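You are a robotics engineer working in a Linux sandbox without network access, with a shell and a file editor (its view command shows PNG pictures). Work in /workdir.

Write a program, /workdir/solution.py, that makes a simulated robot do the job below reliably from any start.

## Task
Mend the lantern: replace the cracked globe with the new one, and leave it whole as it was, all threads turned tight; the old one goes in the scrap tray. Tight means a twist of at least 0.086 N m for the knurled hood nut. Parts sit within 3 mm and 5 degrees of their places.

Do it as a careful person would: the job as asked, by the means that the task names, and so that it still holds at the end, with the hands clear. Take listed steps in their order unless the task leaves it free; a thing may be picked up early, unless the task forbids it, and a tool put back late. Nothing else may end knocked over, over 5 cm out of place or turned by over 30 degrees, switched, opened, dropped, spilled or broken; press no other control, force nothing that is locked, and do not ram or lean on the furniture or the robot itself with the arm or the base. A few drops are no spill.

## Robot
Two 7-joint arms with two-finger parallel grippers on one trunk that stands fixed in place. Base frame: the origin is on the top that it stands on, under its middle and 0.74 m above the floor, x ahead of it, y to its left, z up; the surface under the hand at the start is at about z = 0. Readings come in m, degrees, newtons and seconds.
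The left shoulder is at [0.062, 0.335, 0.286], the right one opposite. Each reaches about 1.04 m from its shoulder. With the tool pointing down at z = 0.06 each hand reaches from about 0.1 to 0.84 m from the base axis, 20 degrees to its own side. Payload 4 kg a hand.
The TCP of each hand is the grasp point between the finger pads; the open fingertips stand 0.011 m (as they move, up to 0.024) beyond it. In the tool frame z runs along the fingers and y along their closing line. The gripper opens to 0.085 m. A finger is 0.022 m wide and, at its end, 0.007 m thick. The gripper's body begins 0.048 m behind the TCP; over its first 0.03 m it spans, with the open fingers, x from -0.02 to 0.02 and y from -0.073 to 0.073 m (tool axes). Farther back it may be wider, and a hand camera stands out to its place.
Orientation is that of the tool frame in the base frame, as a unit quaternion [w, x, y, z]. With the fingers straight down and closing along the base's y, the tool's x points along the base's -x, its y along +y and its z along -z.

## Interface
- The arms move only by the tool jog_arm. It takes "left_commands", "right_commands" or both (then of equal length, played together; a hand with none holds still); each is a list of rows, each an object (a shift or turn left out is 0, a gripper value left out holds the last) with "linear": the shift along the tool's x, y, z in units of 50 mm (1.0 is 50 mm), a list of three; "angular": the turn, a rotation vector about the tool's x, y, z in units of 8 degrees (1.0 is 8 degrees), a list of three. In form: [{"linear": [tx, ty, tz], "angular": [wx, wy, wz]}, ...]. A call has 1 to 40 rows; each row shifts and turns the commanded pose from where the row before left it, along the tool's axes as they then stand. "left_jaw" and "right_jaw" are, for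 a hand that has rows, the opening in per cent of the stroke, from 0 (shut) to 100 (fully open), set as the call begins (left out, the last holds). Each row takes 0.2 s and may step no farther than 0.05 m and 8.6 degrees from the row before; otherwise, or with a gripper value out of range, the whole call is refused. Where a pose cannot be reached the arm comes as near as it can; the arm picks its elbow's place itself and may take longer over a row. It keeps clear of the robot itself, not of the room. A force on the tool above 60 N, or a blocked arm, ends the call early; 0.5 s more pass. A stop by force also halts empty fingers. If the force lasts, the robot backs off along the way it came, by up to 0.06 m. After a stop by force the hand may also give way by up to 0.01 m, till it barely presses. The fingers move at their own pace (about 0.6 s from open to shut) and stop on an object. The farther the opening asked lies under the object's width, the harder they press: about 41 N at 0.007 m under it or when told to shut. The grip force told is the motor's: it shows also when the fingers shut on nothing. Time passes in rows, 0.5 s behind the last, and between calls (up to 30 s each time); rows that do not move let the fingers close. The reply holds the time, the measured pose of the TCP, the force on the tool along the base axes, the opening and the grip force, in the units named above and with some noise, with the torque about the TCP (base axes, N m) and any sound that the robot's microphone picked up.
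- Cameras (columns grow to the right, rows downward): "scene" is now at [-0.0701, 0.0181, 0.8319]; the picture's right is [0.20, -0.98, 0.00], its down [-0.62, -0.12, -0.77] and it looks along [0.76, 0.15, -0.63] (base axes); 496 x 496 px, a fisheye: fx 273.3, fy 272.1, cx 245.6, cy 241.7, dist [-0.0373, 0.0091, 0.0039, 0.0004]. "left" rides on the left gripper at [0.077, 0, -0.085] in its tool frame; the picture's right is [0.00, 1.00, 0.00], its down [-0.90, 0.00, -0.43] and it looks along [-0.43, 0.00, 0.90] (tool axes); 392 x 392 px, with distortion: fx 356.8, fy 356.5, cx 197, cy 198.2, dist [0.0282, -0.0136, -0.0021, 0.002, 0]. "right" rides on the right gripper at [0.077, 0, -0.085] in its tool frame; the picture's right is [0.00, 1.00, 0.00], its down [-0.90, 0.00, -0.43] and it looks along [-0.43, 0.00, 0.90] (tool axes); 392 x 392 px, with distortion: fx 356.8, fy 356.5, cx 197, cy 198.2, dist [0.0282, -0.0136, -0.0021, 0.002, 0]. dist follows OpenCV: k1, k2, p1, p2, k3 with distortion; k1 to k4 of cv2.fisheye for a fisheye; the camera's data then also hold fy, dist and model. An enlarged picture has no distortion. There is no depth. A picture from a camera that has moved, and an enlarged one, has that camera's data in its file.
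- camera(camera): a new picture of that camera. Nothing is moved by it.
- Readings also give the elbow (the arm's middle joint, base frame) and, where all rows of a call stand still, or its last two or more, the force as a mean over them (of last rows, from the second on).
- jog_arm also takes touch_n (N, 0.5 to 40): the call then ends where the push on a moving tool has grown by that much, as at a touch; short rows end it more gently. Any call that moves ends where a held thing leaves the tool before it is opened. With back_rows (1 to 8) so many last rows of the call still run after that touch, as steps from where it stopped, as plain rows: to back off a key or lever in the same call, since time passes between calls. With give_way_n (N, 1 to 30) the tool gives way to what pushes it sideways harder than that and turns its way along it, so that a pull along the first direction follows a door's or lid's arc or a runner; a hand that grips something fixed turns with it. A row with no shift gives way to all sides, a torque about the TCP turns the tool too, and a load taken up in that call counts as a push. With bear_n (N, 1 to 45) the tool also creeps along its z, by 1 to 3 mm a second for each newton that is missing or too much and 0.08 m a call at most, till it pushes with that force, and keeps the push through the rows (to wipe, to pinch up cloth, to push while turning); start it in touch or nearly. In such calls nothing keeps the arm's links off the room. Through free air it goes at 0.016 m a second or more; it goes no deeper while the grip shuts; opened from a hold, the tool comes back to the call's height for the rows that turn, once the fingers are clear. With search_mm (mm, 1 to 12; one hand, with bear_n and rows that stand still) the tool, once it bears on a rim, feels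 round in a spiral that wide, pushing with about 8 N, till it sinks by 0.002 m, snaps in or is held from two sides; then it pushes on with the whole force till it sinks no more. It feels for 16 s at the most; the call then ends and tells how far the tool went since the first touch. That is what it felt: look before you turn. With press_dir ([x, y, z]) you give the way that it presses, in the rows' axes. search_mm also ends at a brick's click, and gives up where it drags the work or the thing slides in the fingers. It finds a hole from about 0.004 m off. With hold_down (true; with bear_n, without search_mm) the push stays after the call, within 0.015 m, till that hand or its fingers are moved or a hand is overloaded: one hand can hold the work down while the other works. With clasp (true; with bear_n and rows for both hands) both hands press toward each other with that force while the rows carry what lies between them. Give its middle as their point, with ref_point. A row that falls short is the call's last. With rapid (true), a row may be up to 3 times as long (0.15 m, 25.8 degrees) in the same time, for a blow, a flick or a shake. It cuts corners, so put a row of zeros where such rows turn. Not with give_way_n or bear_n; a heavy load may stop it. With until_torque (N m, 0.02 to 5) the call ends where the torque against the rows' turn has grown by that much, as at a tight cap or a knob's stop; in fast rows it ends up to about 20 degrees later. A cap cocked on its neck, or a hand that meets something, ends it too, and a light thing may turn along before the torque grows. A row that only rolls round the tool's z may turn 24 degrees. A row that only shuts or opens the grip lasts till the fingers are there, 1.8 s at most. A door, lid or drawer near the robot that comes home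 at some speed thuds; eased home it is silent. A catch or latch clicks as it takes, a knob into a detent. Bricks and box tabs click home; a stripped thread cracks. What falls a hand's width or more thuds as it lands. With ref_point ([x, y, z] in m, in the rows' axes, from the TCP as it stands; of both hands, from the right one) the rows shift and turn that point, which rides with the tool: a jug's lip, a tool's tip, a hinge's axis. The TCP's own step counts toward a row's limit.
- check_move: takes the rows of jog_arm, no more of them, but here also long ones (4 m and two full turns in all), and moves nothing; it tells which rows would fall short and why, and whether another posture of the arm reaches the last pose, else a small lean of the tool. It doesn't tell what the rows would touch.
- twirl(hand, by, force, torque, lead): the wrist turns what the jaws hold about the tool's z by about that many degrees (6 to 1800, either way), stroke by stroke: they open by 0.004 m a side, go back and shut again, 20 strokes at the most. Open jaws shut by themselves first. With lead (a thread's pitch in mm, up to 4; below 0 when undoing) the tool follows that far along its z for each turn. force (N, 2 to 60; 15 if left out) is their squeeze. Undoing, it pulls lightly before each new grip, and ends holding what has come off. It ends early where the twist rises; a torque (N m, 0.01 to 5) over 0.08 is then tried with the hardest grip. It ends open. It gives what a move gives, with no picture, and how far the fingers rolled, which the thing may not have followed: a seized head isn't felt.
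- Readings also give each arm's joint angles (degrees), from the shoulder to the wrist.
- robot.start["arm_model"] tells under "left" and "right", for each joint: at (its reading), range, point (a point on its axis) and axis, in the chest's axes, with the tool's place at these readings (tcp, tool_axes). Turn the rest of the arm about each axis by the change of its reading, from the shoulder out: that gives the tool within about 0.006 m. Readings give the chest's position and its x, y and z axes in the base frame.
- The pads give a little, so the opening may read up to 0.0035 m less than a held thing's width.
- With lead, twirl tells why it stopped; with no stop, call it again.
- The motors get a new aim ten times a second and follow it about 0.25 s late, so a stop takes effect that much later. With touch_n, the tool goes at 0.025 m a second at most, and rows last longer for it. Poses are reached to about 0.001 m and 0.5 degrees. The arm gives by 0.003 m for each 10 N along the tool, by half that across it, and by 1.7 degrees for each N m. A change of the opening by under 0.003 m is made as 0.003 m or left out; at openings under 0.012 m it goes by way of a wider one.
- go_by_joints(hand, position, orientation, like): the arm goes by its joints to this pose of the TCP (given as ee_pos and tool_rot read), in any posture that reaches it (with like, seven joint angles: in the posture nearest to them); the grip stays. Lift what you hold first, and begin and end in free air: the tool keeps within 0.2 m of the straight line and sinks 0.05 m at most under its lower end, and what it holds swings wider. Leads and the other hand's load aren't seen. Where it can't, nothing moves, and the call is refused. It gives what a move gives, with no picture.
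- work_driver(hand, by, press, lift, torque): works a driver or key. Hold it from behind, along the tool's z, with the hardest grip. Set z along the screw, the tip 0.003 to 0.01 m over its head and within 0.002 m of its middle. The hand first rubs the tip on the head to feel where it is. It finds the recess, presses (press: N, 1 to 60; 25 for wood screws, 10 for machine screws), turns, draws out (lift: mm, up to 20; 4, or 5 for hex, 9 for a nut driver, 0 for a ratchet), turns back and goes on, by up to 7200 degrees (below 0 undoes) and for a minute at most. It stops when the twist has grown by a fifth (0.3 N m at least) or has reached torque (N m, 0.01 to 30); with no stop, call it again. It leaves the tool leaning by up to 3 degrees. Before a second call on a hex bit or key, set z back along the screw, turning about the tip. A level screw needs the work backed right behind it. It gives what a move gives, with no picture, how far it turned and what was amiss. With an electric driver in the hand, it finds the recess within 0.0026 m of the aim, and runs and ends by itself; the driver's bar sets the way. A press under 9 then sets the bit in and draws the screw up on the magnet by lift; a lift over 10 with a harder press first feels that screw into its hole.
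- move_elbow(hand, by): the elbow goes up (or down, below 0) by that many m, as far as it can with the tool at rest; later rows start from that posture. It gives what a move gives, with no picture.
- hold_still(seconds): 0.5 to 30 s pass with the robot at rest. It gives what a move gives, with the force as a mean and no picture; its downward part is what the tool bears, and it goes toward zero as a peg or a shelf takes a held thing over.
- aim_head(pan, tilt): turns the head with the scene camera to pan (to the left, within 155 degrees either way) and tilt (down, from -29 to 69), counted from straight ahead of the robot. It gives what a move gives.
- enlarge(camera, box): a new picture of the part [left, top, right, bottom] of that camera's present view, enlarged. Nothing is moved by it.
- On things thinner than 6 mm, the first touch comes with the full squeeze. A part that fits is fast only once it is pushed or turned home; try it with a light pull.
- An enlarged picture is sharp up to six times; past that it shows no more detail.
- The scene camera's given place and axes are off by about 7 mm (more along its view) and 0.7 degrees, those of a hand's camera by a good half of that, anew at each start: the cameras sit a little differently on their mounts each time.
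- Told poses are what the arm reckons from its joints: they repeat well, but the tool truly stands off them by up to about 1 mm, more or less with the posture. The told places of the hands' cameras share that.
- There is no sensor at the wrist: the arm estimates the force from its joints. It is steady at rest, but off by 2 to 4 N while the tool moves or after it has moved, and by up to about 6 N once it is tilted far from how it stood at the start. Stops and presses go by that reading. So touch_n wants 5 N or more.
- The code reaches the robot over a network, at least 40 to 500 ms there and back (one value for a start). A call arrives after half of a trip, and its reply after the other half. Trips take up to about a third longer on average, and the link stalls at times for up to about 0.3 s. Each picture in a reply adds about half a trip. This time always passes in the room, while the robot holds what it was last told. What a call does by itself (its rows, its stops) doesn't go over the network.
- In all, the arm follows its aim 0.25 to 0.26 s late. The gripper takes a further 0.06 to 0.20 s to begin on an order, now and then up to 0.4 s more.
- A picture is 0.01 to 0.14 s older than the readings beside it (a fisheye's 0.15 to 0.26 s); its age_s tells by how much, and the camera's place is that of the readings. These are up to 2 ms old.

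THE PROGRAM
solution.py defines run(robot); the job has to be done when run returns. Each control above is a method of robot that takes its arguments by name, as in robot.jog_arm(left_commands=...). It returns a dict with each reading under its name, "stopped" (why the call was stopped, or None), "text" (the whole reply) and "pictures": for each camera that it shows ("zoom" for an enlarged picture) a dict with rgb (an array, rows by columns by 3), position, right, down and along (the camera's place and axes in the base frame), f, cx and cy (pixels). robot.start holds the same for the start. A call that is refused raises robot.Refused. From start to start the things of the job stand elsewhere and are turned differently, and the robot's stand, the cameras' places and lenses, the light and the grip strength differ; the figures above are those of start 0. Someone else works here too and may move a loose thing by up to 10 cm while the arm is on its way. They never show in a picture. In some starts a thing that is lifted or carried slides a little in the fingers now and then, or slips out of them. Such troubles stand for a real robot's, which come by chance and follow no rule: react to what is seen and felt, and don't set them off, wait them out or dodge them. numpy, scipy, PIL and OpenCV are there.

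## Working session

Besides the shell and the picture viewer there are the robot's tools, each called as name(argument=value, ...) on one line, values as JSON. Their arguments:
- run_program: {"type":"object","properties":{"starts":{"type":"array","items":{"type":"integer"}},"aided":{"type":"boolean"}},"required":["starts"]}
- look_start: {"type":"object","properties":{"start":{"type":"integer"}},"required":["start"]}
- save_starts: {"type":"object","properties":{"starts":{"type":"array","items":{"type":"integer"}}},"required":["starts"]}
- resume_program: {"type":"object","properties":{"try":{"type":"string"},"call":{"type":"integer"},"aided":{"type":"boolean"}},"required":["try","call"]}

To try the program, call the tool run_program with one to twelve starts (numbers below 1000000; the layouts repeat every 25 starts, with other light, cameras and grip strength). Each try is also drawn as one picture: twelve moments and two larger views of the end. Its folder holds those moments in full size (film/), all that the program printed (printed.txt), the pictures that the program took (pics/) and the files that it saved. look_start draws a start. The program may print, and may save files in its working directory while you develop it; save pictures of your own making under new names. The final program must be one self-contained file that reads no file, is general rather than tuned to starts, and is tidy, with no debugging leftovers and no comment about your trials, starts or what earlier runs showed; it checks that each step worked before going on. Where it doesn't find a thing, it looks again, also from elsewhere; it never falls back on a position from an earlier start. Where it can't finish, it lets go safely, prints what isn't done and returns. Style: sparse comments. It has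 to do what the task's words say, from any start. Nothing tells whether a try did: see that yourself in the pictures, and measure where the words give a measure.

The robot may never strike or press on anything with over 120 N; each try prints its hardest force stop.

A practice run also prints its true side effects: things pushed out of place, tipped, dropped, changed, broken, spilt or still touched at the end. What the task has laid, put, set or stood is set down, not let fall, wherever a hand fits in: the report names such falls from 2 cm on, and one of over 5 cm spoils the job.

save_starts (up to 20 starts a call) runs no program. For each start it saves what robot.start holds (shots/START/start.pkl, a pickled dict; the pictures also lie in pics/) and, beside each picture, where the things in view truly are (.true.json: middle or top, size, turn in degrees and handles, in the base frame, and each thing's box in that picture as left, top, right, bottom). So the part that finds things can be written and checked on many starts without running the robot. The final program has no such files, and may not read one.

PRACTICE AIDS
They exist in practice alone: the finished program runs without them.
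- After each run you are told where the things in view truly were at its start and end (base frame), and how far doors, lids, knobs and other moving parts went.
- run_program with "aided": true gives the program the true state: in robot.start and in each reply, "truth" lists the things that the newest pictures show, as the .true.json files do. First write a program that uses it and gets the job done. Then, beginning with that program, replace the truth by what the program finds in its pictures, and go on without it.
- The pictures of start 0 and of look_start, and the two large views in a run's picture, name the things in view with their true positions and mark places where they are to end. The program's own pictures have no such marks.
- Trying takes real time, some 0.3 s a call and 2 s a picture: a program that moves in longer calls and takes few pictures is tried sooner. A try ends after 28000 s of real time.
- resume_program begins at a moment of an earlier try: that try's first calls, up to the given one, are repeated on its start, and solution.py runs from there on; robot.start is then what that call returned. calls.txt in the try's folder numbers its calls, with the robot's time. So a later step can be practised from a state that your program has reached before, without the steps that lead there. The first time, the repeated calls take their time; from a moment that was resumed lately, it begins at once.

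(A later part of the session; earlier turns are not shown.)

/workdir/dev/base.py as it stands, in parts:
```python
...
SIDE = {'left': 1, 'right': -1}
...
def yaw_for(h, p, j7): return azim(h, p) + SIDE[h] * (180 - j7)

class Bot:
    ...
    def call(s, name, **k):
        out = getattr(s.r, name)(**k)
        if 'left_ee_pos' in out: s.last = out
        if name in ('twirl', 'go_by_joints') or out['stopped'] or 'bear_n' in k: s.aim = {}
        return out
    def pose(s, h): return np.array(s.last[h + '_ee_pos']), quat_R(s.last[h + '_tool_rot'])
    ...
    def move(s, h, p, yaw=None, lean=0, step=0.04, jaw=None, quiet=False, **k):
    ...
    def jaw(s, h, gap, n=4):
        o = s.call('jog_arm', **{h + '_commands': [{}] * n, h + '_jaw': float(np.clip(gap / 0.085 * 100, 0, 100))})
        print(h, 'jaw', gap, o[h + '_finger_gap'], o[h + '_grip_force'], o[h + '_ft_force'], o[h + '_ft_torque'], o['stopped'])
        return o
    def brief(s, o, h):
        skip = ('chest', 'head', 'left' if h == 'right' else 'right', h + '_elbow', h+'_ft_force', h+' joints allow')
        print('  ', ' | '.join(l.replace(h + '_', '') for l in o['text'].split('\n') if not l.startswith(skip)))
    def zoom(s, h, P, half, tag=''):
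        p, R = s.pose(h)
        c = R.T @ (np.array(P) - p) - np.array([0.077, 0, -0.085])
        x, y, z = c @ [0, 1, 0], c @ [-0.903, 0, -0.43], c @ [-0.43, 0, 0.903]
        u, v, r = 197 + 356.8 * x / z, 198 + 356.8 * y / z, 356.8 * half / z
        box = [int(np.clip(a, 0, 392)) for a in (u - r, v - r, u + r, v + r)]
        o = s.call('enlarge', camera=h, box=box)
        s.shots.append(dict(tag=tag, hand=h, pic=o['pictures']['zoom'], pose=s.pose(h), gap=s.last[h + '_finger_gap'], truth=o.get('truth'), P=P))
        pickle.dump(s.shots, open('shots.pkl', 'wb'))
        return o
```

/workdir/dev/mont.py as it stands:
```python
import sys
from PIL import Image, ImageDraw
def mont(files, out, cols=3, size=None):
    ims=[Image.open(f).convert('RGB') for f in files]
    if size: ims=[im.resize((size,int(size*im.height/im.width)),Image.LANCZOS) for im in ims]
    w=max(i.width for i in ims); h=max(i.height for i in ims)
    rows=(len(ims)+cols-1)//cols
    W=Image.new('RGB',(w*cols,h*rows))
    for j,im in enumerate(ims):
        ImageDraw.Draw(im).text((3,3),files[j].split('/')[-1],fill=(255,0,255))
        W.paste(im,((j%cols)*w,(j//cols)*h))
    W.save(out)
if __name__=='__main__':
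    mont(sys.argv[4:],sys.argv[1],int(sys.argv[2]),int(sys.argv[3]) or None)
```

run_program(starts=[0], aided=true)

```text
start 0: the program ran to its end; ended at 205 s after 251 calls; force stops 0; side effects: gl hood is still touched; gl nut is still touched; picture: runs/010_start0/film.png
truly, at the start (base frame, m): lantern burner middle [0.404, 0.038, 0.089], turned -91.0 degrees; new globe middle [0.413, 0.283, 0.033], turned 56.0 degrees; globe guard middle [0.404, 0.038, 0.11], turned -91.0 degrees; lantern hood middle [0.404, 0.038, 0.155], turned -91.0 degrees; knurled hood nut middle [0.404, 0.038, 0.175], turned -91.0 degrees; cracked globe middle [0.404, 0.038, 0.109], turned -91.0 degrees; scrap tray top [0.36, -0.27, 0.004], turned -90.0 degrees; scrap tray middle [0.36, -0.27, 0.013], turned -90.0 degrees
truly, at the end (base frame, m): lantern burner middle [0.411, 0.045, 0.089], turned -115.0 degrees; new globe middle [0.413, 0.283, 0.033], turned 56.0 degrees; globe guard middle [0.41, 0.045, 0.11], turned -115.0 degrees; lantern hood middle [0.41, 0.044, 0.155], turned -115.0 degrees; knurled hood nut middle [0.411, 0.045, 0.175], turned -145.0 degrees; cracked globe middle [0.411, 0.045, 0.109], turned -112.0 degrees; scrap tray top [0.36, -0.27, 0.004], turned -90.0 degrees; lantern leaflet middle [0.657, -0.129, 0.133], turned -98.0 degrees; scrap tray middle [0.36, -0.27, 0.013], turned -90.0 degrees
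9] []
hand 180.8 lantern -93.0 hood -93.0 nut -67.0 rel 26.0 Tz 0.042 +-0.065 Fz 3.9 gap 0.0252 z 0.1958 [0.405, 0.038, 0.089] []
hand 172.8 lantern -93.0 hood -93.0 nut -75.0 rel 18.0 Tz 0.046 +-0.058 Fz 3.7 gap 0.0252 z 0.1957 [0.405, 0.038, 0.089] []
hand 164.7 lantern -93.0 hood -93.0 nut -83.0 rel 10.0 Tz 0.124 +-0.043 Fz 3.2 gap 0.0248 z 0.1956 [0.405, 0.038, 0.089] []
hand 156.6 lantern -95.0 hood -94.0 nut -91.0 rel 4.0 Tz 0.155 +-0.042 Fz 3.9 gap 0.0252 z 0.1948 [0.405, 0.039, 0.089] []
hand 149.0 lantern -95.0 hood -94.0 nut -99.0 rel -4.0 Tz 0.170 +-0.057 Fz 2.5 gap 0.0248 z 0.1947 [0.405, 0.039, 0.089] []
hand 141.2 lantern -95.0 hood -95.0 nut -106.0 rel -11.0 Tz 0.381 +-0.119 Fz 2.3 gap 0.0252 z 0.1946 [0.405, 0.039, 0.089] []
hand 133.3 lantern -95.0 hood -95.0 nut -112.0 rel -17.0 Tz 0.436 +-0.046 Fz 2.5 gap 0.0252 z 0.1945 [0.405, 0.039, 0.089] []
hand 125.6 lantern -98.0 hood -98.0 nut -119.0 rel -21.0 Tz 0.500 +-0.037 Fz 1.3 gap 0.0252 z 0.1944 [0.405, 0.039, 0.089] []
hand 117.5 lantern -105.0 hood -104.0 nut -127.0 rel -22.0 Tz 0.532 +-0.064 Fz 2.3 gap 0.0256 z 0.1944 [0.405, 0.04, 0.089] []
press 4 [-1.6, 3.4, 10.8] [0.4044, 0.039, 0.1944]
hand 109.2 lantern -105.0 hood -105.0 nut -128.0 rel -23.0 Tz 0.491 +-0.054 Fz 8.1 gap 0.0264 z 0.1934 [0.405, 0.04, 0.089] []
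hand 101.0 lantern -105.0 hood -105.0 nut -129.0 rel -24.0 Tz 0.438 +-0.067 Fz 6.9 gap 0.0268 z 0.1922 [0.405, 0.04, 0.089] []
hand 92.9 lantern -106.0 hood -105.0 nut -129.0 rel -23.0 Tz 0.380 +-0.076 Fz 5.9 gap 0.0268 z 0.1918 [0.405, 0.04, 0.089] []
hand 84.6 lantern -106.0 hood -105.0 nut -129.0 rel -23.0 Tz 0.226 +-0.047 Fz 4.7 gap 0.0264 z 0.1919 [0.405, 0.04, 0.089] []
press 4 [-1.4, -0.4, 10.3] [0.4042, 0.0368, 0.1919]
hand 76.2 lantern -106.0 hood -105.0 nut -129.0 rel -23.0 Tz 0.123 +-0.070 Fz 11.7 gap 0.0252 z 0.192 [0.405, 0.04, 0.089] []
hand 69.0 lantern -106.0 hood -105.0 nut -133.0 rel -27.0 Tz 0.341 +-0.065 Fz 12.4 gap 0.0252 z 0.1921 [0.405, 0.04, 0.089] []
hand 61.6 lantern -107.0 hood -107.0 nut -137.0 rel -30.0 Tz 0.636 +-0.143 Fz 14.3 gap 0.0256 z 0.192 [0.406, 0.041, 0.089] []
hand 53.5 lantern -111.0 hood -111.0 nut -141.0 rel -30.0 Tz 0.619 +-0.096 Fz 12.8 gap 0.026 z 0.192 [0.408, 0.043, 0.089] []
hand 45.6 lantern -113.0 hood -113.0 nut -143.0 rel -30.0 Tz 0.524 +-0.108 Fz 13.1 gap 0.0268 z 0.1918 [0.409, 0.044, 0.089] []
hand 37.2 lantern -115.0 hood -115.0 nut -145.0 rel -30.0 Tz 0.530 +-0.073 Fz 13.9 gap 0.0268 z 0.1918 [0.411, 0.045, 0.089] []
```

```bash
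cd /workdir; d=$(ls -d runs/* | tail -1); echo $d; head -20 $d/printed.txt | cut -c1-160
```

```text
runs/010_start0
right mv [ 0.25 -0.4   0.4 ] err [-0.1 -0.5 -0.1] [0.11 0.   0.  ]  [-0.3, 0.4, -0.1] 0.0852 [38, -23, 34, 103, 12, 96, 176] []
left mv [0.404 0.038 0.22 ] err [ 0.3 -0.1 -0.9] [-0.22  0.05  0.07]  [0.6, -0.4, -0.8] 0.0424 [48, 24, 12, 93, -5, 63, -12] []
left mv [0.404  0.038  0.1965] err [0.6 0.5 0. ] [-0.11  0.02 -0.04]  [0.8, 0.0, -2.7] 0.0424 [48, 25, 11, 96, -6, 60, -11] []
left jaw 0.0 0.0248 41.0 [-0.8, -2.3, -2.7] [-0.11, -0.06, -0.02] None
(-91.0, -91.0, [0.404, 0.038, 0.089], -91.0)
press 3.5 [-2.3, 0.2, 5.0] [0.4038, 0.0379, 0.1963]
hand 164.3 lantern -91.0 hood -91.0 nut -83.0 rel 8.0 Tz 0.025 +-0.040 Fz 7.0 gap 0.0248 z 0.1963 [0.404, 0.038, 0.089] []
hand 172.5 lantern -92.0 hood -92.0 nut -76.0 rel 16.0 Tz -0.014 +-0.057 Fz 7.4 gap 0.0252 z 0.1961 [0.404, 0.038, 0.089] []
hand 180.2 lantern -93.0 hood -93.0 nut -68.0 rel 25.0 Tz 0.080 +-0.053 Fz 7.1 gap 0.0252 z 0.1958 [0.404, 0.039, 0.089] []
hand 188.5 lantern -93.0 hood -93.0 nut -59.0 rel 34.0 Tz -0.020 +-0.052 Fz 6.2 gap 0.0252 z 0.1961 [0.404, 0.038, 0.089] []
hand 196.6 lantern -93.0 hood -93.0 nut -51.0 rel 42.0 Tz 0.039 +-0.038 Fz 5.6 gap 0.0252 z 0.1961 [0.404, 0.038, 0.089] []
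hand 204.3 lantern -93.0 hood -93.0 nut -44.0 rel 49.0 Tz 0.092 +-0.054 Fz 5.8 gap 0.0252 z 0.1961 [0.404, 0.038, 0.089] []
tighten
hand 196.6 lantern -93.0 hood -93.0 nut -51.0 rel 42.0 Tz 0.118 +-0.056 Fz 6.1 gap 0.0252 z 0.196 [0.405, 0.038, 0.089] []
hand 188.6 lantern -93.0 hood -93.0 nut -59.0 rel 34.0 Tz 0.077 +-0.069 Fz 4.0 gap 0.0252 z 0.1959 [0.405, 0.038, 0.089] []
hand 180.8 lantern -93.0 hood -93.0 nut -67.0 rel 26.0 Tz 0.042 +-0.065 Fz 3.9 gap 0.0252 z 0.1958 [0.405, 0.038, 0.089] []
hand 172.8 lantern -93.0 hood -93.0 nut -75.0 rel 18.0 Tz 0.046 +-0.058 Fz 3.7 gap 0.0252 z 0.1957 [0.405, 0.038, 0.089] []
hand 164.7 lantern -93.0 hood -93.0 nut -83.0 rel 10.0 Tz 0.124 +-0.043 Fz 3.2 gap 0.0248 z 0.1956 [0.405, 0.038, 0.089] []
hand 156.6 lantern -95.0 hood -94.0 nut -91.0 rel 4.0 Tz 0.155 +-0.042 Fz 3.9 gap 0.0252 z 0.1948 [0.405, 0.039, 0.089] []
hand 149.0 lantern -95.0 hood -94.0 nut -99.0 rel -4.0 Tz 0.170 +-0.057 Fz 2.5 gap 0.0248 z 0.1947 [0.405, 0.039, 0.089] []
```

```bash
cd /workdir; cat > dev/geo.py <<'EOF'
import numpy as np, cv2, pickle, json
def project(pic, P):
    P = np.asarray(P, float); d = P - pic['position']
    x, y, z = d @ pic['right'], d @ pic['down'], d @ pic['along']
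    k = pic.get('dist'); fy = pic.get('fy', pic['f'])
    if pic.get('model') == 'fisheye':
        r = np.hypot(x, y) + 1e-12; t = np.arctan2(r, z)
        s = t * (1 + k[0]*t**2 + k[1]*t**4 + k[2]*t**6 + k[3]*t**8) / r
        u, v = x * s, y * s
    else:
        u, v = x / z, y / z
        if k is not None:
            r2 = u*u + v*v; g = 1 + k[0]*r2 + k[1]*r2**2 + k[4]*r2**3
            u, v = u*g + 2*k[2]*u*v + k[3]*(r2 + 2*u*u), v*g + k[2]*(r2 + 2*v*v) + 2*k[3]*u*v
    return np.stack([pic['cx'] + pic['f']*u, pic['cy'] + fy*v], -1)
def ortho(pic, z=0, x=(-0.3, 1.3), y=(-0.9, 0.9), res=0.003):
    X, Y = np.meshgrid(np.arange(x[1], x[0], -res), np.arange(y[1], y[0], -res), indexing='ij')
    uv = project(pic, np.stack([X, Y, X*0+z], -1)).astype(np.float32)
    return cv2.remap(pic['rgb'], uv[..., 0], uv[..., 1], cv2.INTER_LINEAR)
def start(i): return pickle.load(open(f'/workdir/shots/{i}/start.pkl', 'rb'))
def truth(i):
    d = {}
    for c in ['scene', 'left', 'right']:
        for x in json.load(open(f'/workdir/shots/{i}/pics/000_{c}.true.json'))['things']:
            if 'centre' in x and 'size' in x: d[x['name']] = x
            elif 'top' in x: d['tray top'] = x
    return d
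EOF
python3 - <<'EOF'
import sys; sys.path.insert(0,'/workdir/dev')
from geo import *
ims=[]
for i in (4,5,21,22,6,20):
    im=ortho(start(i)['pictures']['scene']).copy()
    for g in np.arange(-0.2,1.31,0.2):
        r=int((1.3-g)/0.003); cv2.line(im,(0,r),(600,r),(0,0,255),1); cv2.putText(im,f'{g:.1f}',(2,r-2),0,0.4,(255,0,0))
    for g in np.arange(-0.8,0.81,0.2):
        c=int((0.9-g)/0.003); cv2.line(im,(c,0),(c,600),(0,0,255),1); cv2.putText(im,f'{g:.1f}',(c+2,12),0,0.4,(255,0,0))
    ims.append(im)
cv2.imwrite('/tmp/m.png',np.vstack([np.hstack(ims[:3]),np.hstack(ims[3:])])[...,::-1])
EOF
```

```text
(no output)
```

View /tmp/m.png

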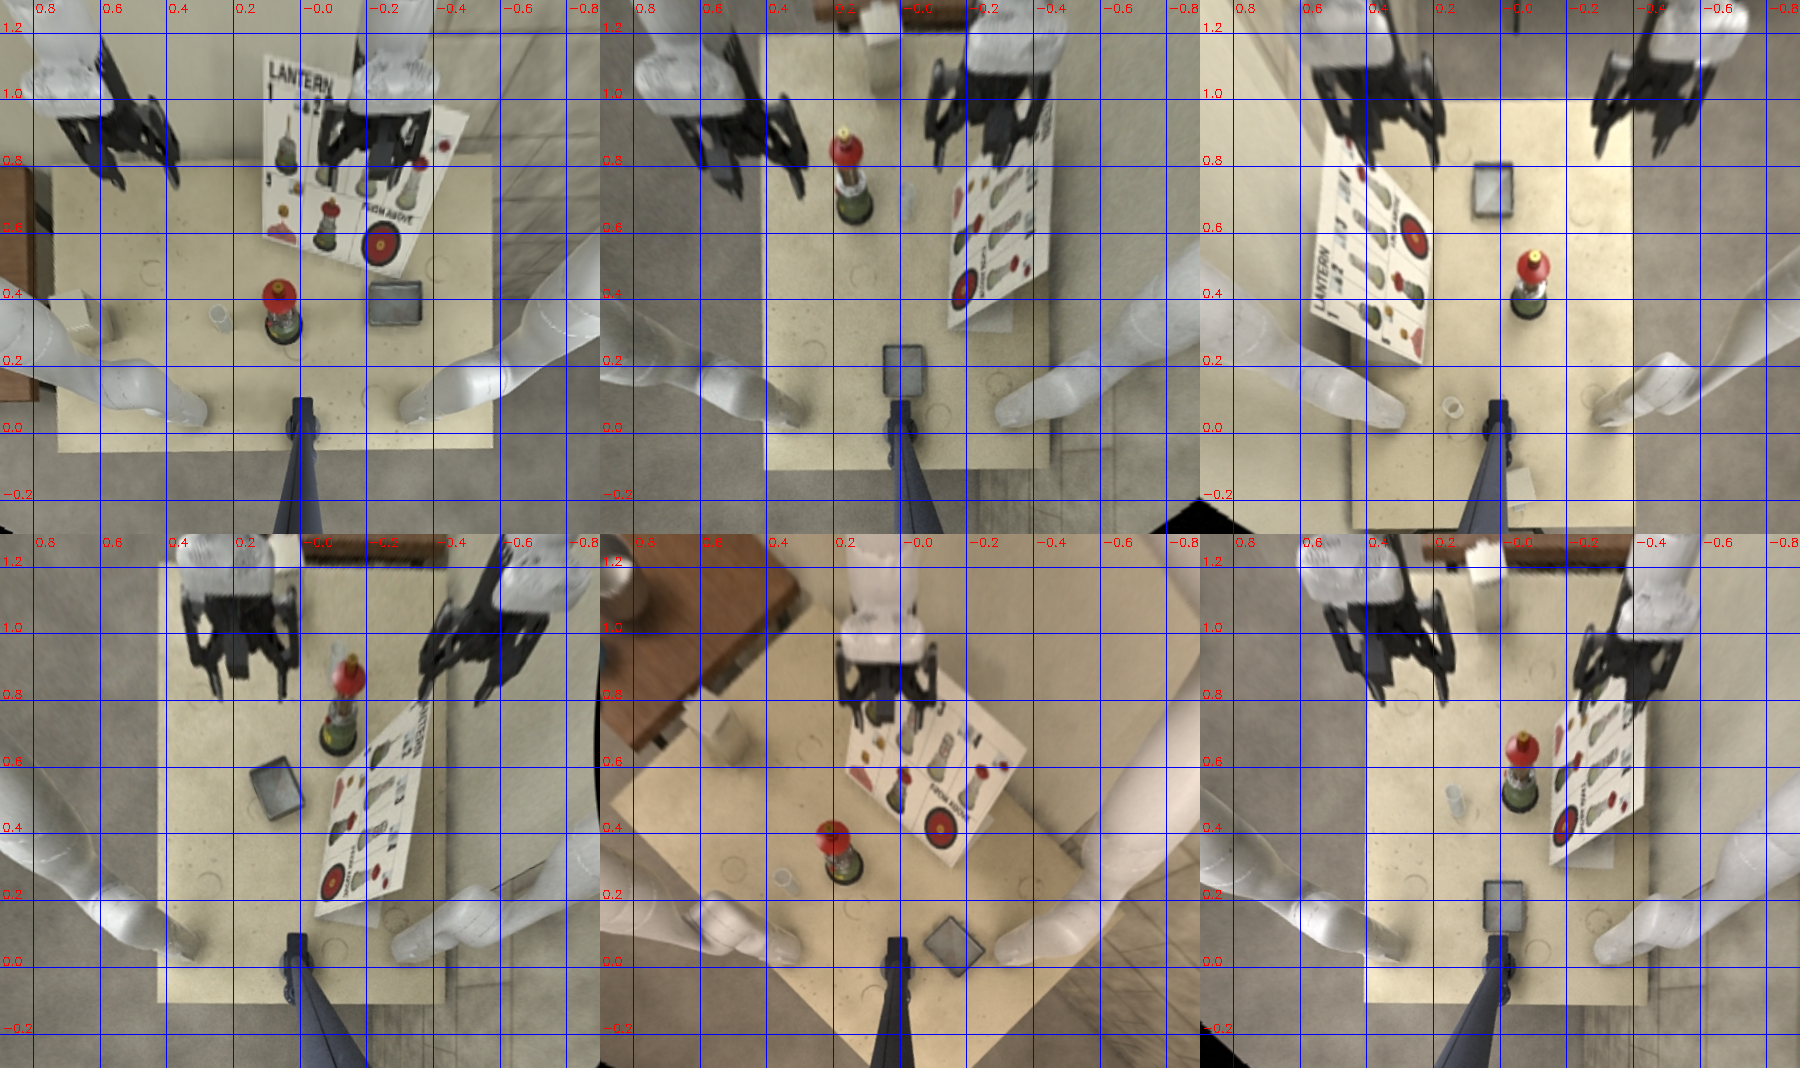

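```bash
cd /workdir; cat dev/base.py > solution.py; cat >> solution.py <<'EOF'

def run(robot):
    b = Bot(robot); h='left'
    L = np.array([0.404, 0.038, 0])
    b.move('right', [0.2, -0.55, 0.4], -30-20)
    Y = yaw_for(h, L, 20)
    b.move(h, L + 0.25*Z, yaw_for(h, L, 110), jaw=50)
    b.move(h, L + 0.195*Z)
    for i in range(14):
        o = b.call('twirl', hand=h, by=-220, force=20, lead=-1.25); b.brief(o, h)
        b.truth(h, ['nut', 'burner'])
        if o[h + '_finger_gap'] < 0.03: break
        b.move(h, L + b.pose(h)[0][2]*Z, yaw_for(h, L, 110))
    b.move(h, L + 0.23*Z, step=0.005)
    b.move(h, L + 0.23*Z, Y)
    b.zoom(h, L + 0.2*Z, 0.04, 'nut held')
    N = np.array([0.40, 0.17, 0]); H = np.array([0.27, 0.08, 0]); G = np.array([0.30, 0.20, 0])
    b.move(h, N + 0.24*Z); b.move(h, N + 0.04*Z)
    o = b.move(h, N + 0.02*Z, step=0.002, touch_n=5)
    b.truth(h, ['nut'])
    b.jaw(h, 0.045)
    b.move(h, N + 0.09*Z); b.zoom(h, N + 0.013*Z, 0.04, 'nut parked'); b.truth(h, ['nut'])
    b.move(h, N + 0.25*Z); b.move(h, L + 0.23*Z, jaw=60)
    b.zoom(h, L + 0.16*Z, 0.055, 'hood on')
    b.move(h, L + 0.182*Z); b.jaw(h, 0.02); b.truth(h, ['hood', 'burner'])
    b.move(h, L + 0.24*Z, step=0.005); b.truth(h, ['hood', 'guard', 'burner'])
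    b.zoom(h, L + 0.21*Z, 0.055, 'hood held')
    b.move(h, H + 0.24*Z); b.move(h, H + 0.055*Z)
    b.move(h, H + 0.035*Z, step=0.002, touch_n=5); b.truth(h, ['hood'])
    b.jaw(h, 0.05); b.move(h, H + 0.11*Z); b.zoom(h, H + 0.015*Z, 0.06, 'hood parked'); b.truth(h, ['hood'])
    b.move(h, H + 0.25*Z); b.move(h, L + 0.22*Z, jaw=100)
    b.zoom(h, L + 0.13*Z, 0.06, 'guard on')
    b.move(h, L + 0.148*Z, step=0.01); b.jaw(h, 0.05); b.truth(h, ['guard', 'cracked', 'burner'])
    b.move(h, L + 0.265*Z, step=0.005); b.truth(h, ['guard', 'cracked', 'burner'])
    b.zoom(h, L + 0.23*Z, 0.06, 'guard held')
    b.move(h, G + 0.265*Z); b.move(h, G + 0.085*Z)
    b.move(h, G + 0.065*Z, step=0.002, touch_n=5); b.truth(h, ['guard'])
    b.jaw(h, 0.085); b.move(h, G + 0.15*Z); b.zoom(h, G + 0.04*Z, 0.06, 'guard parked'); b.truth(h, ['guard'])
    b.move(h, G + 0.25*Z); b.move(h, L + 0.22*Z, jaw=100)
    b.zoom(h, L + 0.13*Z, 0.06, 'old on')
    b.move(h, L + 0.14*Z, step=0.01); b.jaw(h, 0.045); b.truth(h, ['cracked', 'burner'])
    b.move(h, L + 0.26*Z, step=0.005); b.truth(h, ['cracked', 'burner'])
    b.zoom(h, L + 0.23*Z, 0.06, 'old held')
    T = np.array([0.36, -0.27, 0])
    b.move(h, T + 0.26*Z); b.move(h, T + 0.085*Z)
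    b.move(h, T + 0.06*Z, step=0.002, touch_n=5); b.truth(h, ['cracked'])
    b.jaw(h, 0.075); b.move(h, T + 0.16*Z); b.zoom(h, T + 0.03*Z, 0.09, 'old in tray'); b.truth(h, ['cracked'])
    b.move(h, T + 0.26*Z); b.move(h, L + 0.25*Z, jaw=100)
    b.zoom(h, L + 0.12*Z, 0.06, 'bare')
    b.move(h, L + 0.20*Z)
    b.zoom(h, L + 0.08*Z, 0.045, 'bare')
    b.zoom(h, L + 0.17*Z, 0.02, 'bare')
    NG = np.array([0.413, 0.283, 0])
    b.move(h, L + 0.25*Z); b.move(h, NG + 0.25*Z); b.move(h, NG + 0.14*Z)
    b.zoom(h, NG + 0.035*Z, 0.055, 'new')
    b.move(h, NG + 0.064*Z, step=0.01); b.jaw(h, 0.045); b.move(h, NG + 0.26*Z); b.move(h, L + 0.26*Z)
    b.zoom(h, L + 0.23*Z, 0.06, 'new held'); b.truth(h, ['new', 'burner'])
    b.call('aim_head', pan=10, tilt=55); b.call('camera', camera='scene')
EOF
```

```text
(no output)
```

run_program(starts=[0], aided=true)

```text
start 0: the program ran to its end; ended at 303 s after 112 calls; force stops 0; side effects: none; picture: runs/011_start0/film.png
truly, at the start (base frame, m): lantern burner middle [0.404, 0.038, 0.089], turned -91.0 degrees; new globe middle [0.413, 0.283, 0.033], turned 56.0 degrees; globe guard middle [0.404, 0.038, 0.11], turned -91.0 degrees; lantern hood middle [0.404, 0.038, 0.155], turned -91.0 degrees; knurled hood nut middle [0.404, 0.038, 0.175], turned -91.0 degrees; cracked globe middle [0.404, 0.038, 0.109], turned -91.0 degrees; scrap tray top [0.36, -0.27, 0.004], turned -90.0 degrees; scrap tray middle [0.36, -0.27, 0.013], turned -90.0 degrees
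truly, at the end (base frame, m): lantern burner middle [0.404, 0.038, 0.089], turned -91.0 degrees; new globe middle [0.51, 0.274, 0.033], turned 56.0 degrees; globe guard middle [0.302, 0.199, 0.034], turned -85.0 degrees; lantern hood middle [0.271, 0.08, 0.014], turned -90.0 degrees; knurled hood nut middle [0.401, 0.169, 0.007], turned -127.0 degrees; cracked globe middle [0.36, -0.271, 0.037], turned -96.0 degrees; scrap tray top [0.36, -0.27, 0.004], turned -90.0 degrees; lantern leaflet middle [0.657, -0.129, 0.133], turned -98.0 degrees; scrap tray middle [0.36, -0.27, 0.013], turned -90.0 degrees
truly, parts that move: starch caddy lid turns from 0 (shut) to 105 (open) degrees: -0 at the start, -0 to -0 on the way, -0 at the end
[27, 26, -20, 92, 9, 64, 12] []
left mv [0.404 0.038 0.14 ] err [-1.   0.3 -0.2] [ 0.02  0.26 -0.2 ]  [-0.5, -0.1, -1.8] 0.0852 [28, 32, -18, 99, 12, 51, 10] []
left jaw 0.045 0.0508 23.8 [-0.2, 0.0, -0.8] [-0.12, -0.1, 0.0] None
   T burner [0.404, 0.038, 0.089] y-91.0 t0; globe [0.404, 0.037, 0.109] y-91.0 t0
left mv [0.404 0.038 0.26 ] err [-0.2  0.3  0.4] [ 0.02  0.26 -0.2 ]  [0.8, 0.3, -3.1] 0.0508 [26, 23, -20, 88, 8, 71, 13] []
   T burner [0.404, 0.038, 0.089] y-91.0 t0; globe [0.405, 0.038, 0.229] y-91.0 t0
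left mv [ 0.36 -0.27  0.26] err [-2.3  0.1 -0.1] [ 0.12  0.2  -0.2 ]  [0.1, -0.8, -2.9] 0.0508 [62, 61, -16, 16, 14, 104, -5] []
left mv [ 0.36  -0.27   0.085] err [-1.4  0.5  0.3] [ 0.02  0.26 -0.1 ]  [-0.5, 0.4, -2.0] 0.0504 [58, 62, -16, 45, 14, 74, -9] []
left mv [ 0.36 -0.27  0.06] err [-1.6  0.1  9.4] [ 0.02  0.26 -0.2 ] stopped in row 10 (l [2.3, 1.1, 0.7] 0.0504 [58, 64, -15, 46, 14, 72, -9] []
   T globe [0.36, -0.271, 0.037] y-96.0 t0
left jaw 0.075 0.0756 0.1 [2.3, 0.9, 0.1] [-0.14, 0.19, 0.13] None
left mv [ 0.36 -0.27  0.16] err [-0.6  0.2 -0.2] [ 0.08 -0.31  0.1 ]  [-0.6, 1.2, -1.6] 0.0756 [59, 59, -15, 38, 14, 84, -8] []
   T globe [0.36, -0.271, 0.037] y-96.0 t0
left mv [ 0.36 -0.27  0.26] err [-0.5  0.6  0.3] [-0.08 -0.35 -0.06]  [1.1, 0.7, -1.2] 0.0756 [62, 60, -14, 17, 13, 103, -5] []
left mv [0.404 0.038 0.25 ] err [-0.5 -0.8  0.1] [-0.08 -0.35 -0.06]  [1.7, 1.0, -0.8] 0.0852 [28, 23, -18, 89, 8, 68, 14] []
left mv [0.404 0.038 0.2  ] err [-0.6  0.1 -0.4] [ 0.14 -0.21  0.1 ]  [0.6, 1.7, -3.4] 0.0852 [29, 26, -17, 95, 9, 60, 12] []
left mv [0.404 0.038 0.25 ] err [-0.6 -0.3 -0.3] [-0.08 -0.35  0.1 ]  [-1.7, 1.1, -1.4] 0.0852 [28, 23, -18, 89, 8, 68, 14] []
left mv [0.413 0.283 0.25 ] err [-0.4  0.2 -0.5] [-0.23 -0.4   0.1 ]  [-0.6, -0.6, -0.5] 0.0852 [-2, 10, -10, 106, 2, 63, 51] []
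left mv [0.413 0.283 0.14 ] err [-0.4 -0.2 -0.3] [-0.06 -0.1   0.1 ]  [0.1, -0.9, -0.7] 0.0852 [0, 20, -10, 118, 5, 42, 48] []
left mv [0.413 0.283 0.064] err [-0.6 -0.6 -0.7] [-0.02 -0.26 -0.  ]  [0.6, -0.8, -2.5] 0.0852 [2, 30, -7, 122, 8, 28, 45] []
left jaw 0.045 0.0451 0.1 [0.6, -0.8, -2.6] [0.03, 0.01, 0.2] None
left mv [0.413 0.283 0.26 ] err [-0.7 -0.1 -0.3] [-0.02 -0.26 -0.  ]  [0.9, -0.1, -2.8] 0.0451 [-2, 10, -12, 105, 2, 65, 51] []
left mv [0.404 0.038 0.26 ] err [-0.8  0.3 -0.7] [ 0.14 -0.21 -0.  ]  [1.1, 1.3, -3.0] 0.0451 [27, 23, -20, 88, 8, 70, 13] []
   T burner [0.404, 0.038, 0.089] y-91.0 t0; globe [0.51, 0.274, 0.033] y56.0 t0
```

```bash
cd /workdir; d=$(ls -d runs/* | tail -1); echo $d; grep -v "mv.*\]  \[.*\[\]$" $d/printed.txt | sed 's/tool_rot.*finger_gap/gap/' | cut -c1-260 | head -70; python3 dev/mont.py /tmp/m.png 4 0 $d/pics/*zoom.png
```

```text
runs/011_start0
   time: 18.9 | ee_pos: [0.4027, 0.0368, 0.1956] | gap: 0.0391 | grip_force: 0.1 | joint angles: [69.2, 29.6, 43.3, 96.2, -22.2, 63.3, -88.3] | fingers rolled: -220.0 | strokes: 2
   T burner [0.404, 0.038, 0.089] y-91.0 t0; nut [0.404, 0.038, 0.176] y137.0 t0
   time: 39.0 | ee_pos: [0.4029, 0.0376, 0.1967] | gap: 0.0379 | grip_force: 0.1 | joint angles: [65.2, 28.0, 36.9, 96.3, -18.7, 62.0, -91.6] | fingers rolled: -220.0 | strokes: 2
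   T burner [0.404, 0.038, 0.089] y-91.0 t0; nut [0.404, 0.038, 0.176] y2.0 t0
   time: 59.1 | ee_pos: [0.4035, 0.0386, 0.1978] | gap: 0.0379 | grip_force: 0.1 | joint angles: [62.3, 27.1, 32.5, 96.1, -16.2, 61.4, -94.4] | fingers rolled: -220.0 | strokes: 2
   T burner [0.404, 0.038, 0.089] y-91.0 t0; nut [0.404, 0.038, 0.177] y-133.0 t0
   time: 79.1 | ee_pos: [0.403, 0.0375, 0.1984] | gap: 0.0379 | grip_force: 0.2 | joint angles: [59.5, 26.6, 27.9, 95.7, -13.6, 61.2, -96.9] | fingers rolled: -220.0 | strokes: 2
   T burner [0.404, 0.038, 0.089] y-91.0 t0; nut [0.404, 0.038, 0.177] y92.0 t0
   time: 98.8 | ee_pos: [0.4034, 0.0387, 0.1991] | gap: 0.0379 | grip_force: 0.1 | joint angles: [57.1, 26.1, 24.5, 95.6, -11.9, 61.0, -98.0] | fingers rolled: -220.0 | strokes: 2
   T burner [0.404, 0.038, 0.089] y-91.0 t0; nut [0.404, 0.038, 0.178] y-43.0 t0
   time: 118.7 | ee_pos: [0.403, 0.037, 0.2] | gap: 0.0379 | grip_force: 0.1 | joint angles: [55.5, 25.8, 22.0, 95.5, -10.8, 60.9, -99.4] | fingers rolled: -220.0 | strokes: 2
   T burner [0.404, 0.038, 0.089] y-91.0 t0; nut [0.404, 0.038, 0.179] y-178.0 t0
   time: 138.7 | ee_pos: [0.4035, 0.0388, 0.2012] | gap: 0.0379 | grip_force: 0.1 | joint angles: [53.9, 25.4, 20.1, 95.4, -9.8, 60.9, -99.9] | fingers rolled: -220.0 | strokes: 2
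   T burner [0.404, 0.038, 0.089] y-91.0 t0; nut [0.404, 0.038, 0.179] y46.0 t0
   time: 158.8 | ee_pos: [0.4029, 0.0372, 0.2022] | gap: 0.0379 | grip_force: 0.0 | joint angles: [52.5, 25.4, 17.7, 95.0, -8.7, 61.1, -101.5] | fingers rolled: -220.0 | strokes: 2
   T burner [0.404, 0.038, 0.089] y-91.0 t0; nut [0.404, 0.038, 0.18] y-88.0 t0
   time: 178.8 | ee_pos: [0.4035, 0.0389, 0.2022] | gap: 0.0379 | grip_force: 0.2 | joint angles: [51.1, 25.2, 15.9, 95.1, -7.7, 60.9, -101.8] | fingers rolled: -220.0 | strokes: 2
   T burner [0.404, 0.038, 0.089] y-91.0 t0; nut [0.404, 0.038, 0.181] y136.0 t0
   time: 196.6 | ee_pos: [0.4027, 0.0368, 0.2077] | gap: 0.0252 | grip_force: 41.0 | joint angles: [50.8, 24.8, 14.9, 94.5, -6.8, 61.7, -103.2] | fingers rolled: -220.0 | strokes: 2 | stopped: it has come off its thread and is still held
   T burner [0.404, 0.038, 0.089] y-91.0 t0; nut [0.404, 0.038, 0.186] y3.0 t0
left mv [0.4  0.17 0.02] err [-0.6 -0.2  8.2] [-0.1   0.06  0.3 ] stopped in row 9 (le [0.4, 0.5, -1.3] 0.0252 [20, 37, -8, 120, 11, 24, 25] []
   T nut [0.401, 0.169, 0.007] y-127.0 t0
left jaw 0.045 0.0451 0.0 [0.6, 0.3, -1.5] [-0.1, 0.04, 0.21] None
   T nut [0.401, 0.169, 0.007] y-127.0 t0
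left jaw 0.02 0.0331 40.7 [0.6, -0.7, -0.7] [0.1, 0.14, 0.17] None
   T burner [0.404, 0.038, 0.089] y-91.0 t0; hood [0.405, 0.038, 0.155] y-90.0 t0; nut [0.401, 0.169, 0.007] y-127.0 t0
   T burner [0.404, 0.038, 0.089] y-91.0 t0; guard [0.405, 0.038, 0.11] y-90.0 t0; hood [0.405, 0.038, 0.213] y-90.0 t0; nut [0.401, 0.169, 0.007] y-127.0 t0
left mv [0.27  0.08  0.035] err [0.  0.1 5.4] [-0.21 -0.14  0.  ] stopped in row 9 (le [-0.8, 0.3, -1.0] 0.0331 [41, 32, -11, 128, 17, 21, -6] []
   T hood [0.271, 0.08, 0.014] y-90.0 t0; nut [0.401, 0.169, 0.007] y-127.0 t0
left jaw 0.05 0.0499 0.0 [-0.7, 0.3, -1.3] [-0.11, -0.22, 0.07] None
   T hood [0.271, 0.08, 0.014] y-90.0 t0; nut [0.401, 0.169, 0.007] y-127.0 t0
left jaw 0.05 0.0607 40.6 [-0.3, -0.2, -1.2] [-0.12, -0.06, 0.13] None
   T burner [0.404, 0.038, 0.089] y-91.0 t0; guard [0.405, 0.038, 0.11] y-90.0 t0; globe [0.405, 0.038, 0.109] y-91.0 t0
   T burner [0.404, 0.038, 0.089] y-91.0 t0; guard [0.405, 0.036, 0.216] y-89.0 t0; globe [0.405, 0.038, 0.109] y-91.0 t0
left mv [0.3   0.2   0.065] err [ 0.4 -0.8 19.3] [ 0.26 -0.02 -0.  ] stopped in row 3 (le [0.7, 0.9, -0.9] 0.0607 [19, 21, -12, 135, 11, 25, 20] []
   T guard [0.301, 0.199, 0.034] y-85.0 t0
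left jaw 0.085 0.0852 0.0 [1.0, 0.8, -1.4] [-0.23, 0.01, 0.08] None
   T guard [0.302, 0.199, 0.034] y-85.0 t0
left jaw 0.045 0.0508 23.8 [-0.2, 0.0, -0.8] [-0.12, -0.1, 0.0] None
   T burner [0.404, 0.038, 0.089] y-91.0 t0; globe [0.404, 0.037, 0.109] y-91.0 t0
   T burner [0.404, 0.038, 0.089] y-91.0 t0; globe [0.405, 0.038, 0.229] y-91.0 t0
left mv [ 0.36 -0.27  0.06] err [-1.6  0.1  9.4] [ 0.02  0.26 -0.2 ] stopped in row 10 (l [2.3, 1.1, 0.7] 0.0504 [58, 64, -15, 46, 14, 72, -9] []
   T globe [0.36, -0.271, 0.037] y-96.0 t0
left jaw 0.075 0.0756 0.1 [2.3, 0.9, 0.1] [-0.14, 0.19, 0.13] None
   T globe [0.36, -0.271, 0.037] y-96.0 t0
left jaw 0.045 0.0451 0.1 [0.6, -0.8, -2.6] [0.03, 0.01, 0.2] None
   T burner [0.404, 0.038, 0.089] y-91.0 t0; globe [0.51, 0.274, 0.033] y56.0 t0
```

View /tmp/m.png

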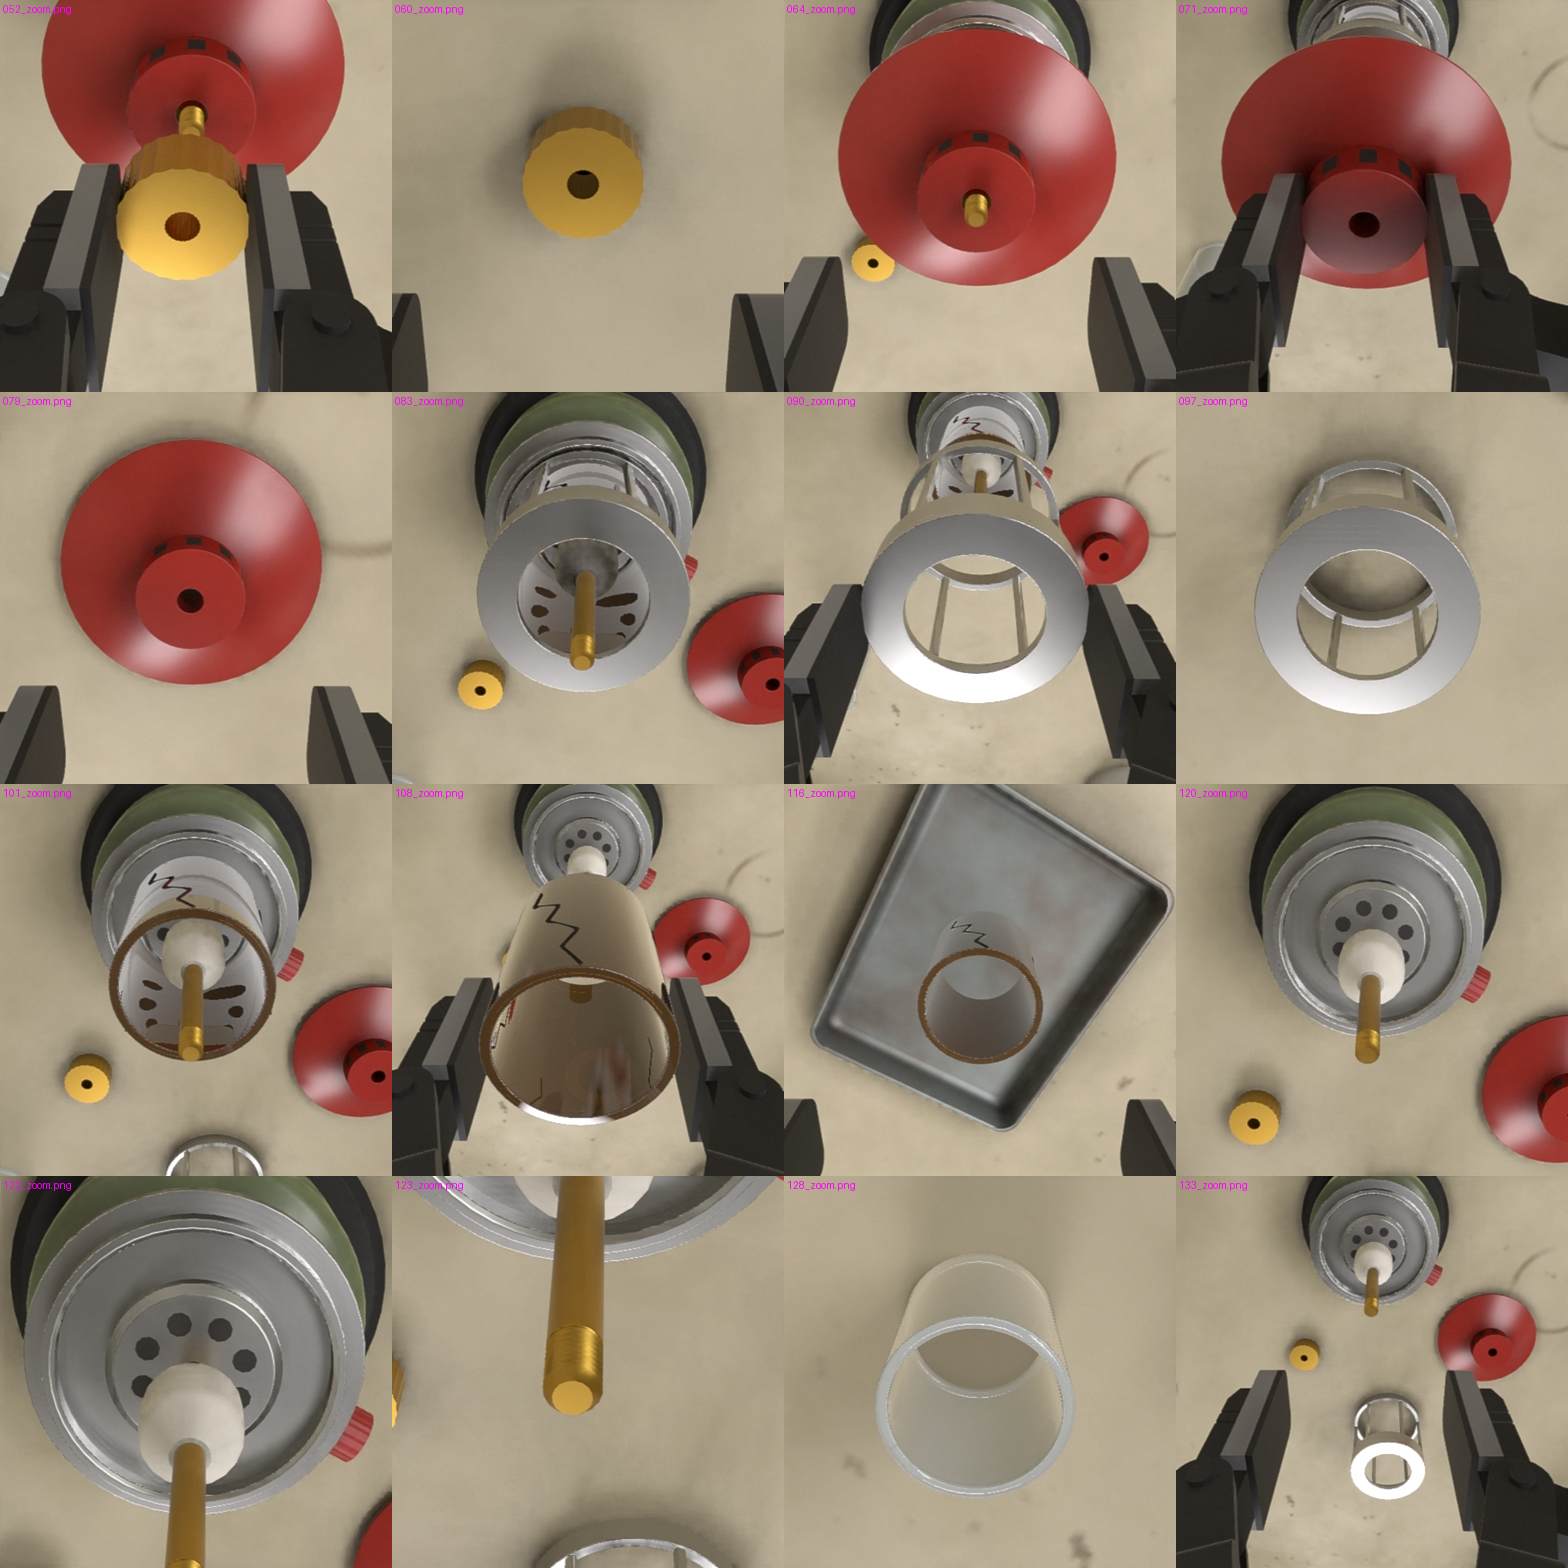

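```bash
cd /workdir; cat dev/base.py > solution.py; cat >> solution.py <<'EOF'

def run(robot):
    b = Bot(robot)
    for h in SIDE:
        P = np.array([0.24, 0.30 * SIDE[h], 0.50])
        b.move(h, P, yaw_for(h, P, 90))
        print(b.last[h + '_elbow'])
    pics = []; tr = {}
    for pan, tilt in ((0, 45), (55, 65), (-55, 65), (0, 69)):
        b.call('aim_head', pan=pan, tilt=tilt)
        o = b.call('enlarge', camera='scene', box=[130, 130, 366, 366]); pics.append(o['pictures']['zoom'])
        for t in o['truth']:
            if 'centre' in t and 'size' in t: tr[t['name']] = t
    o = b.call('camera', camera='scene'); pics.append(o['pictures']['scene'])
    for t in o['truth']:
        if 'centre' in t and 'size' in t: tr[t['name']] = t
    pickle.dump(dict(pics=pics, truth=tr, last={k: v for k, v in b.last.items() if k != 'pictures'}), open('survey.pkl', 'wb'))
EOF
```

```text
(no output)
```

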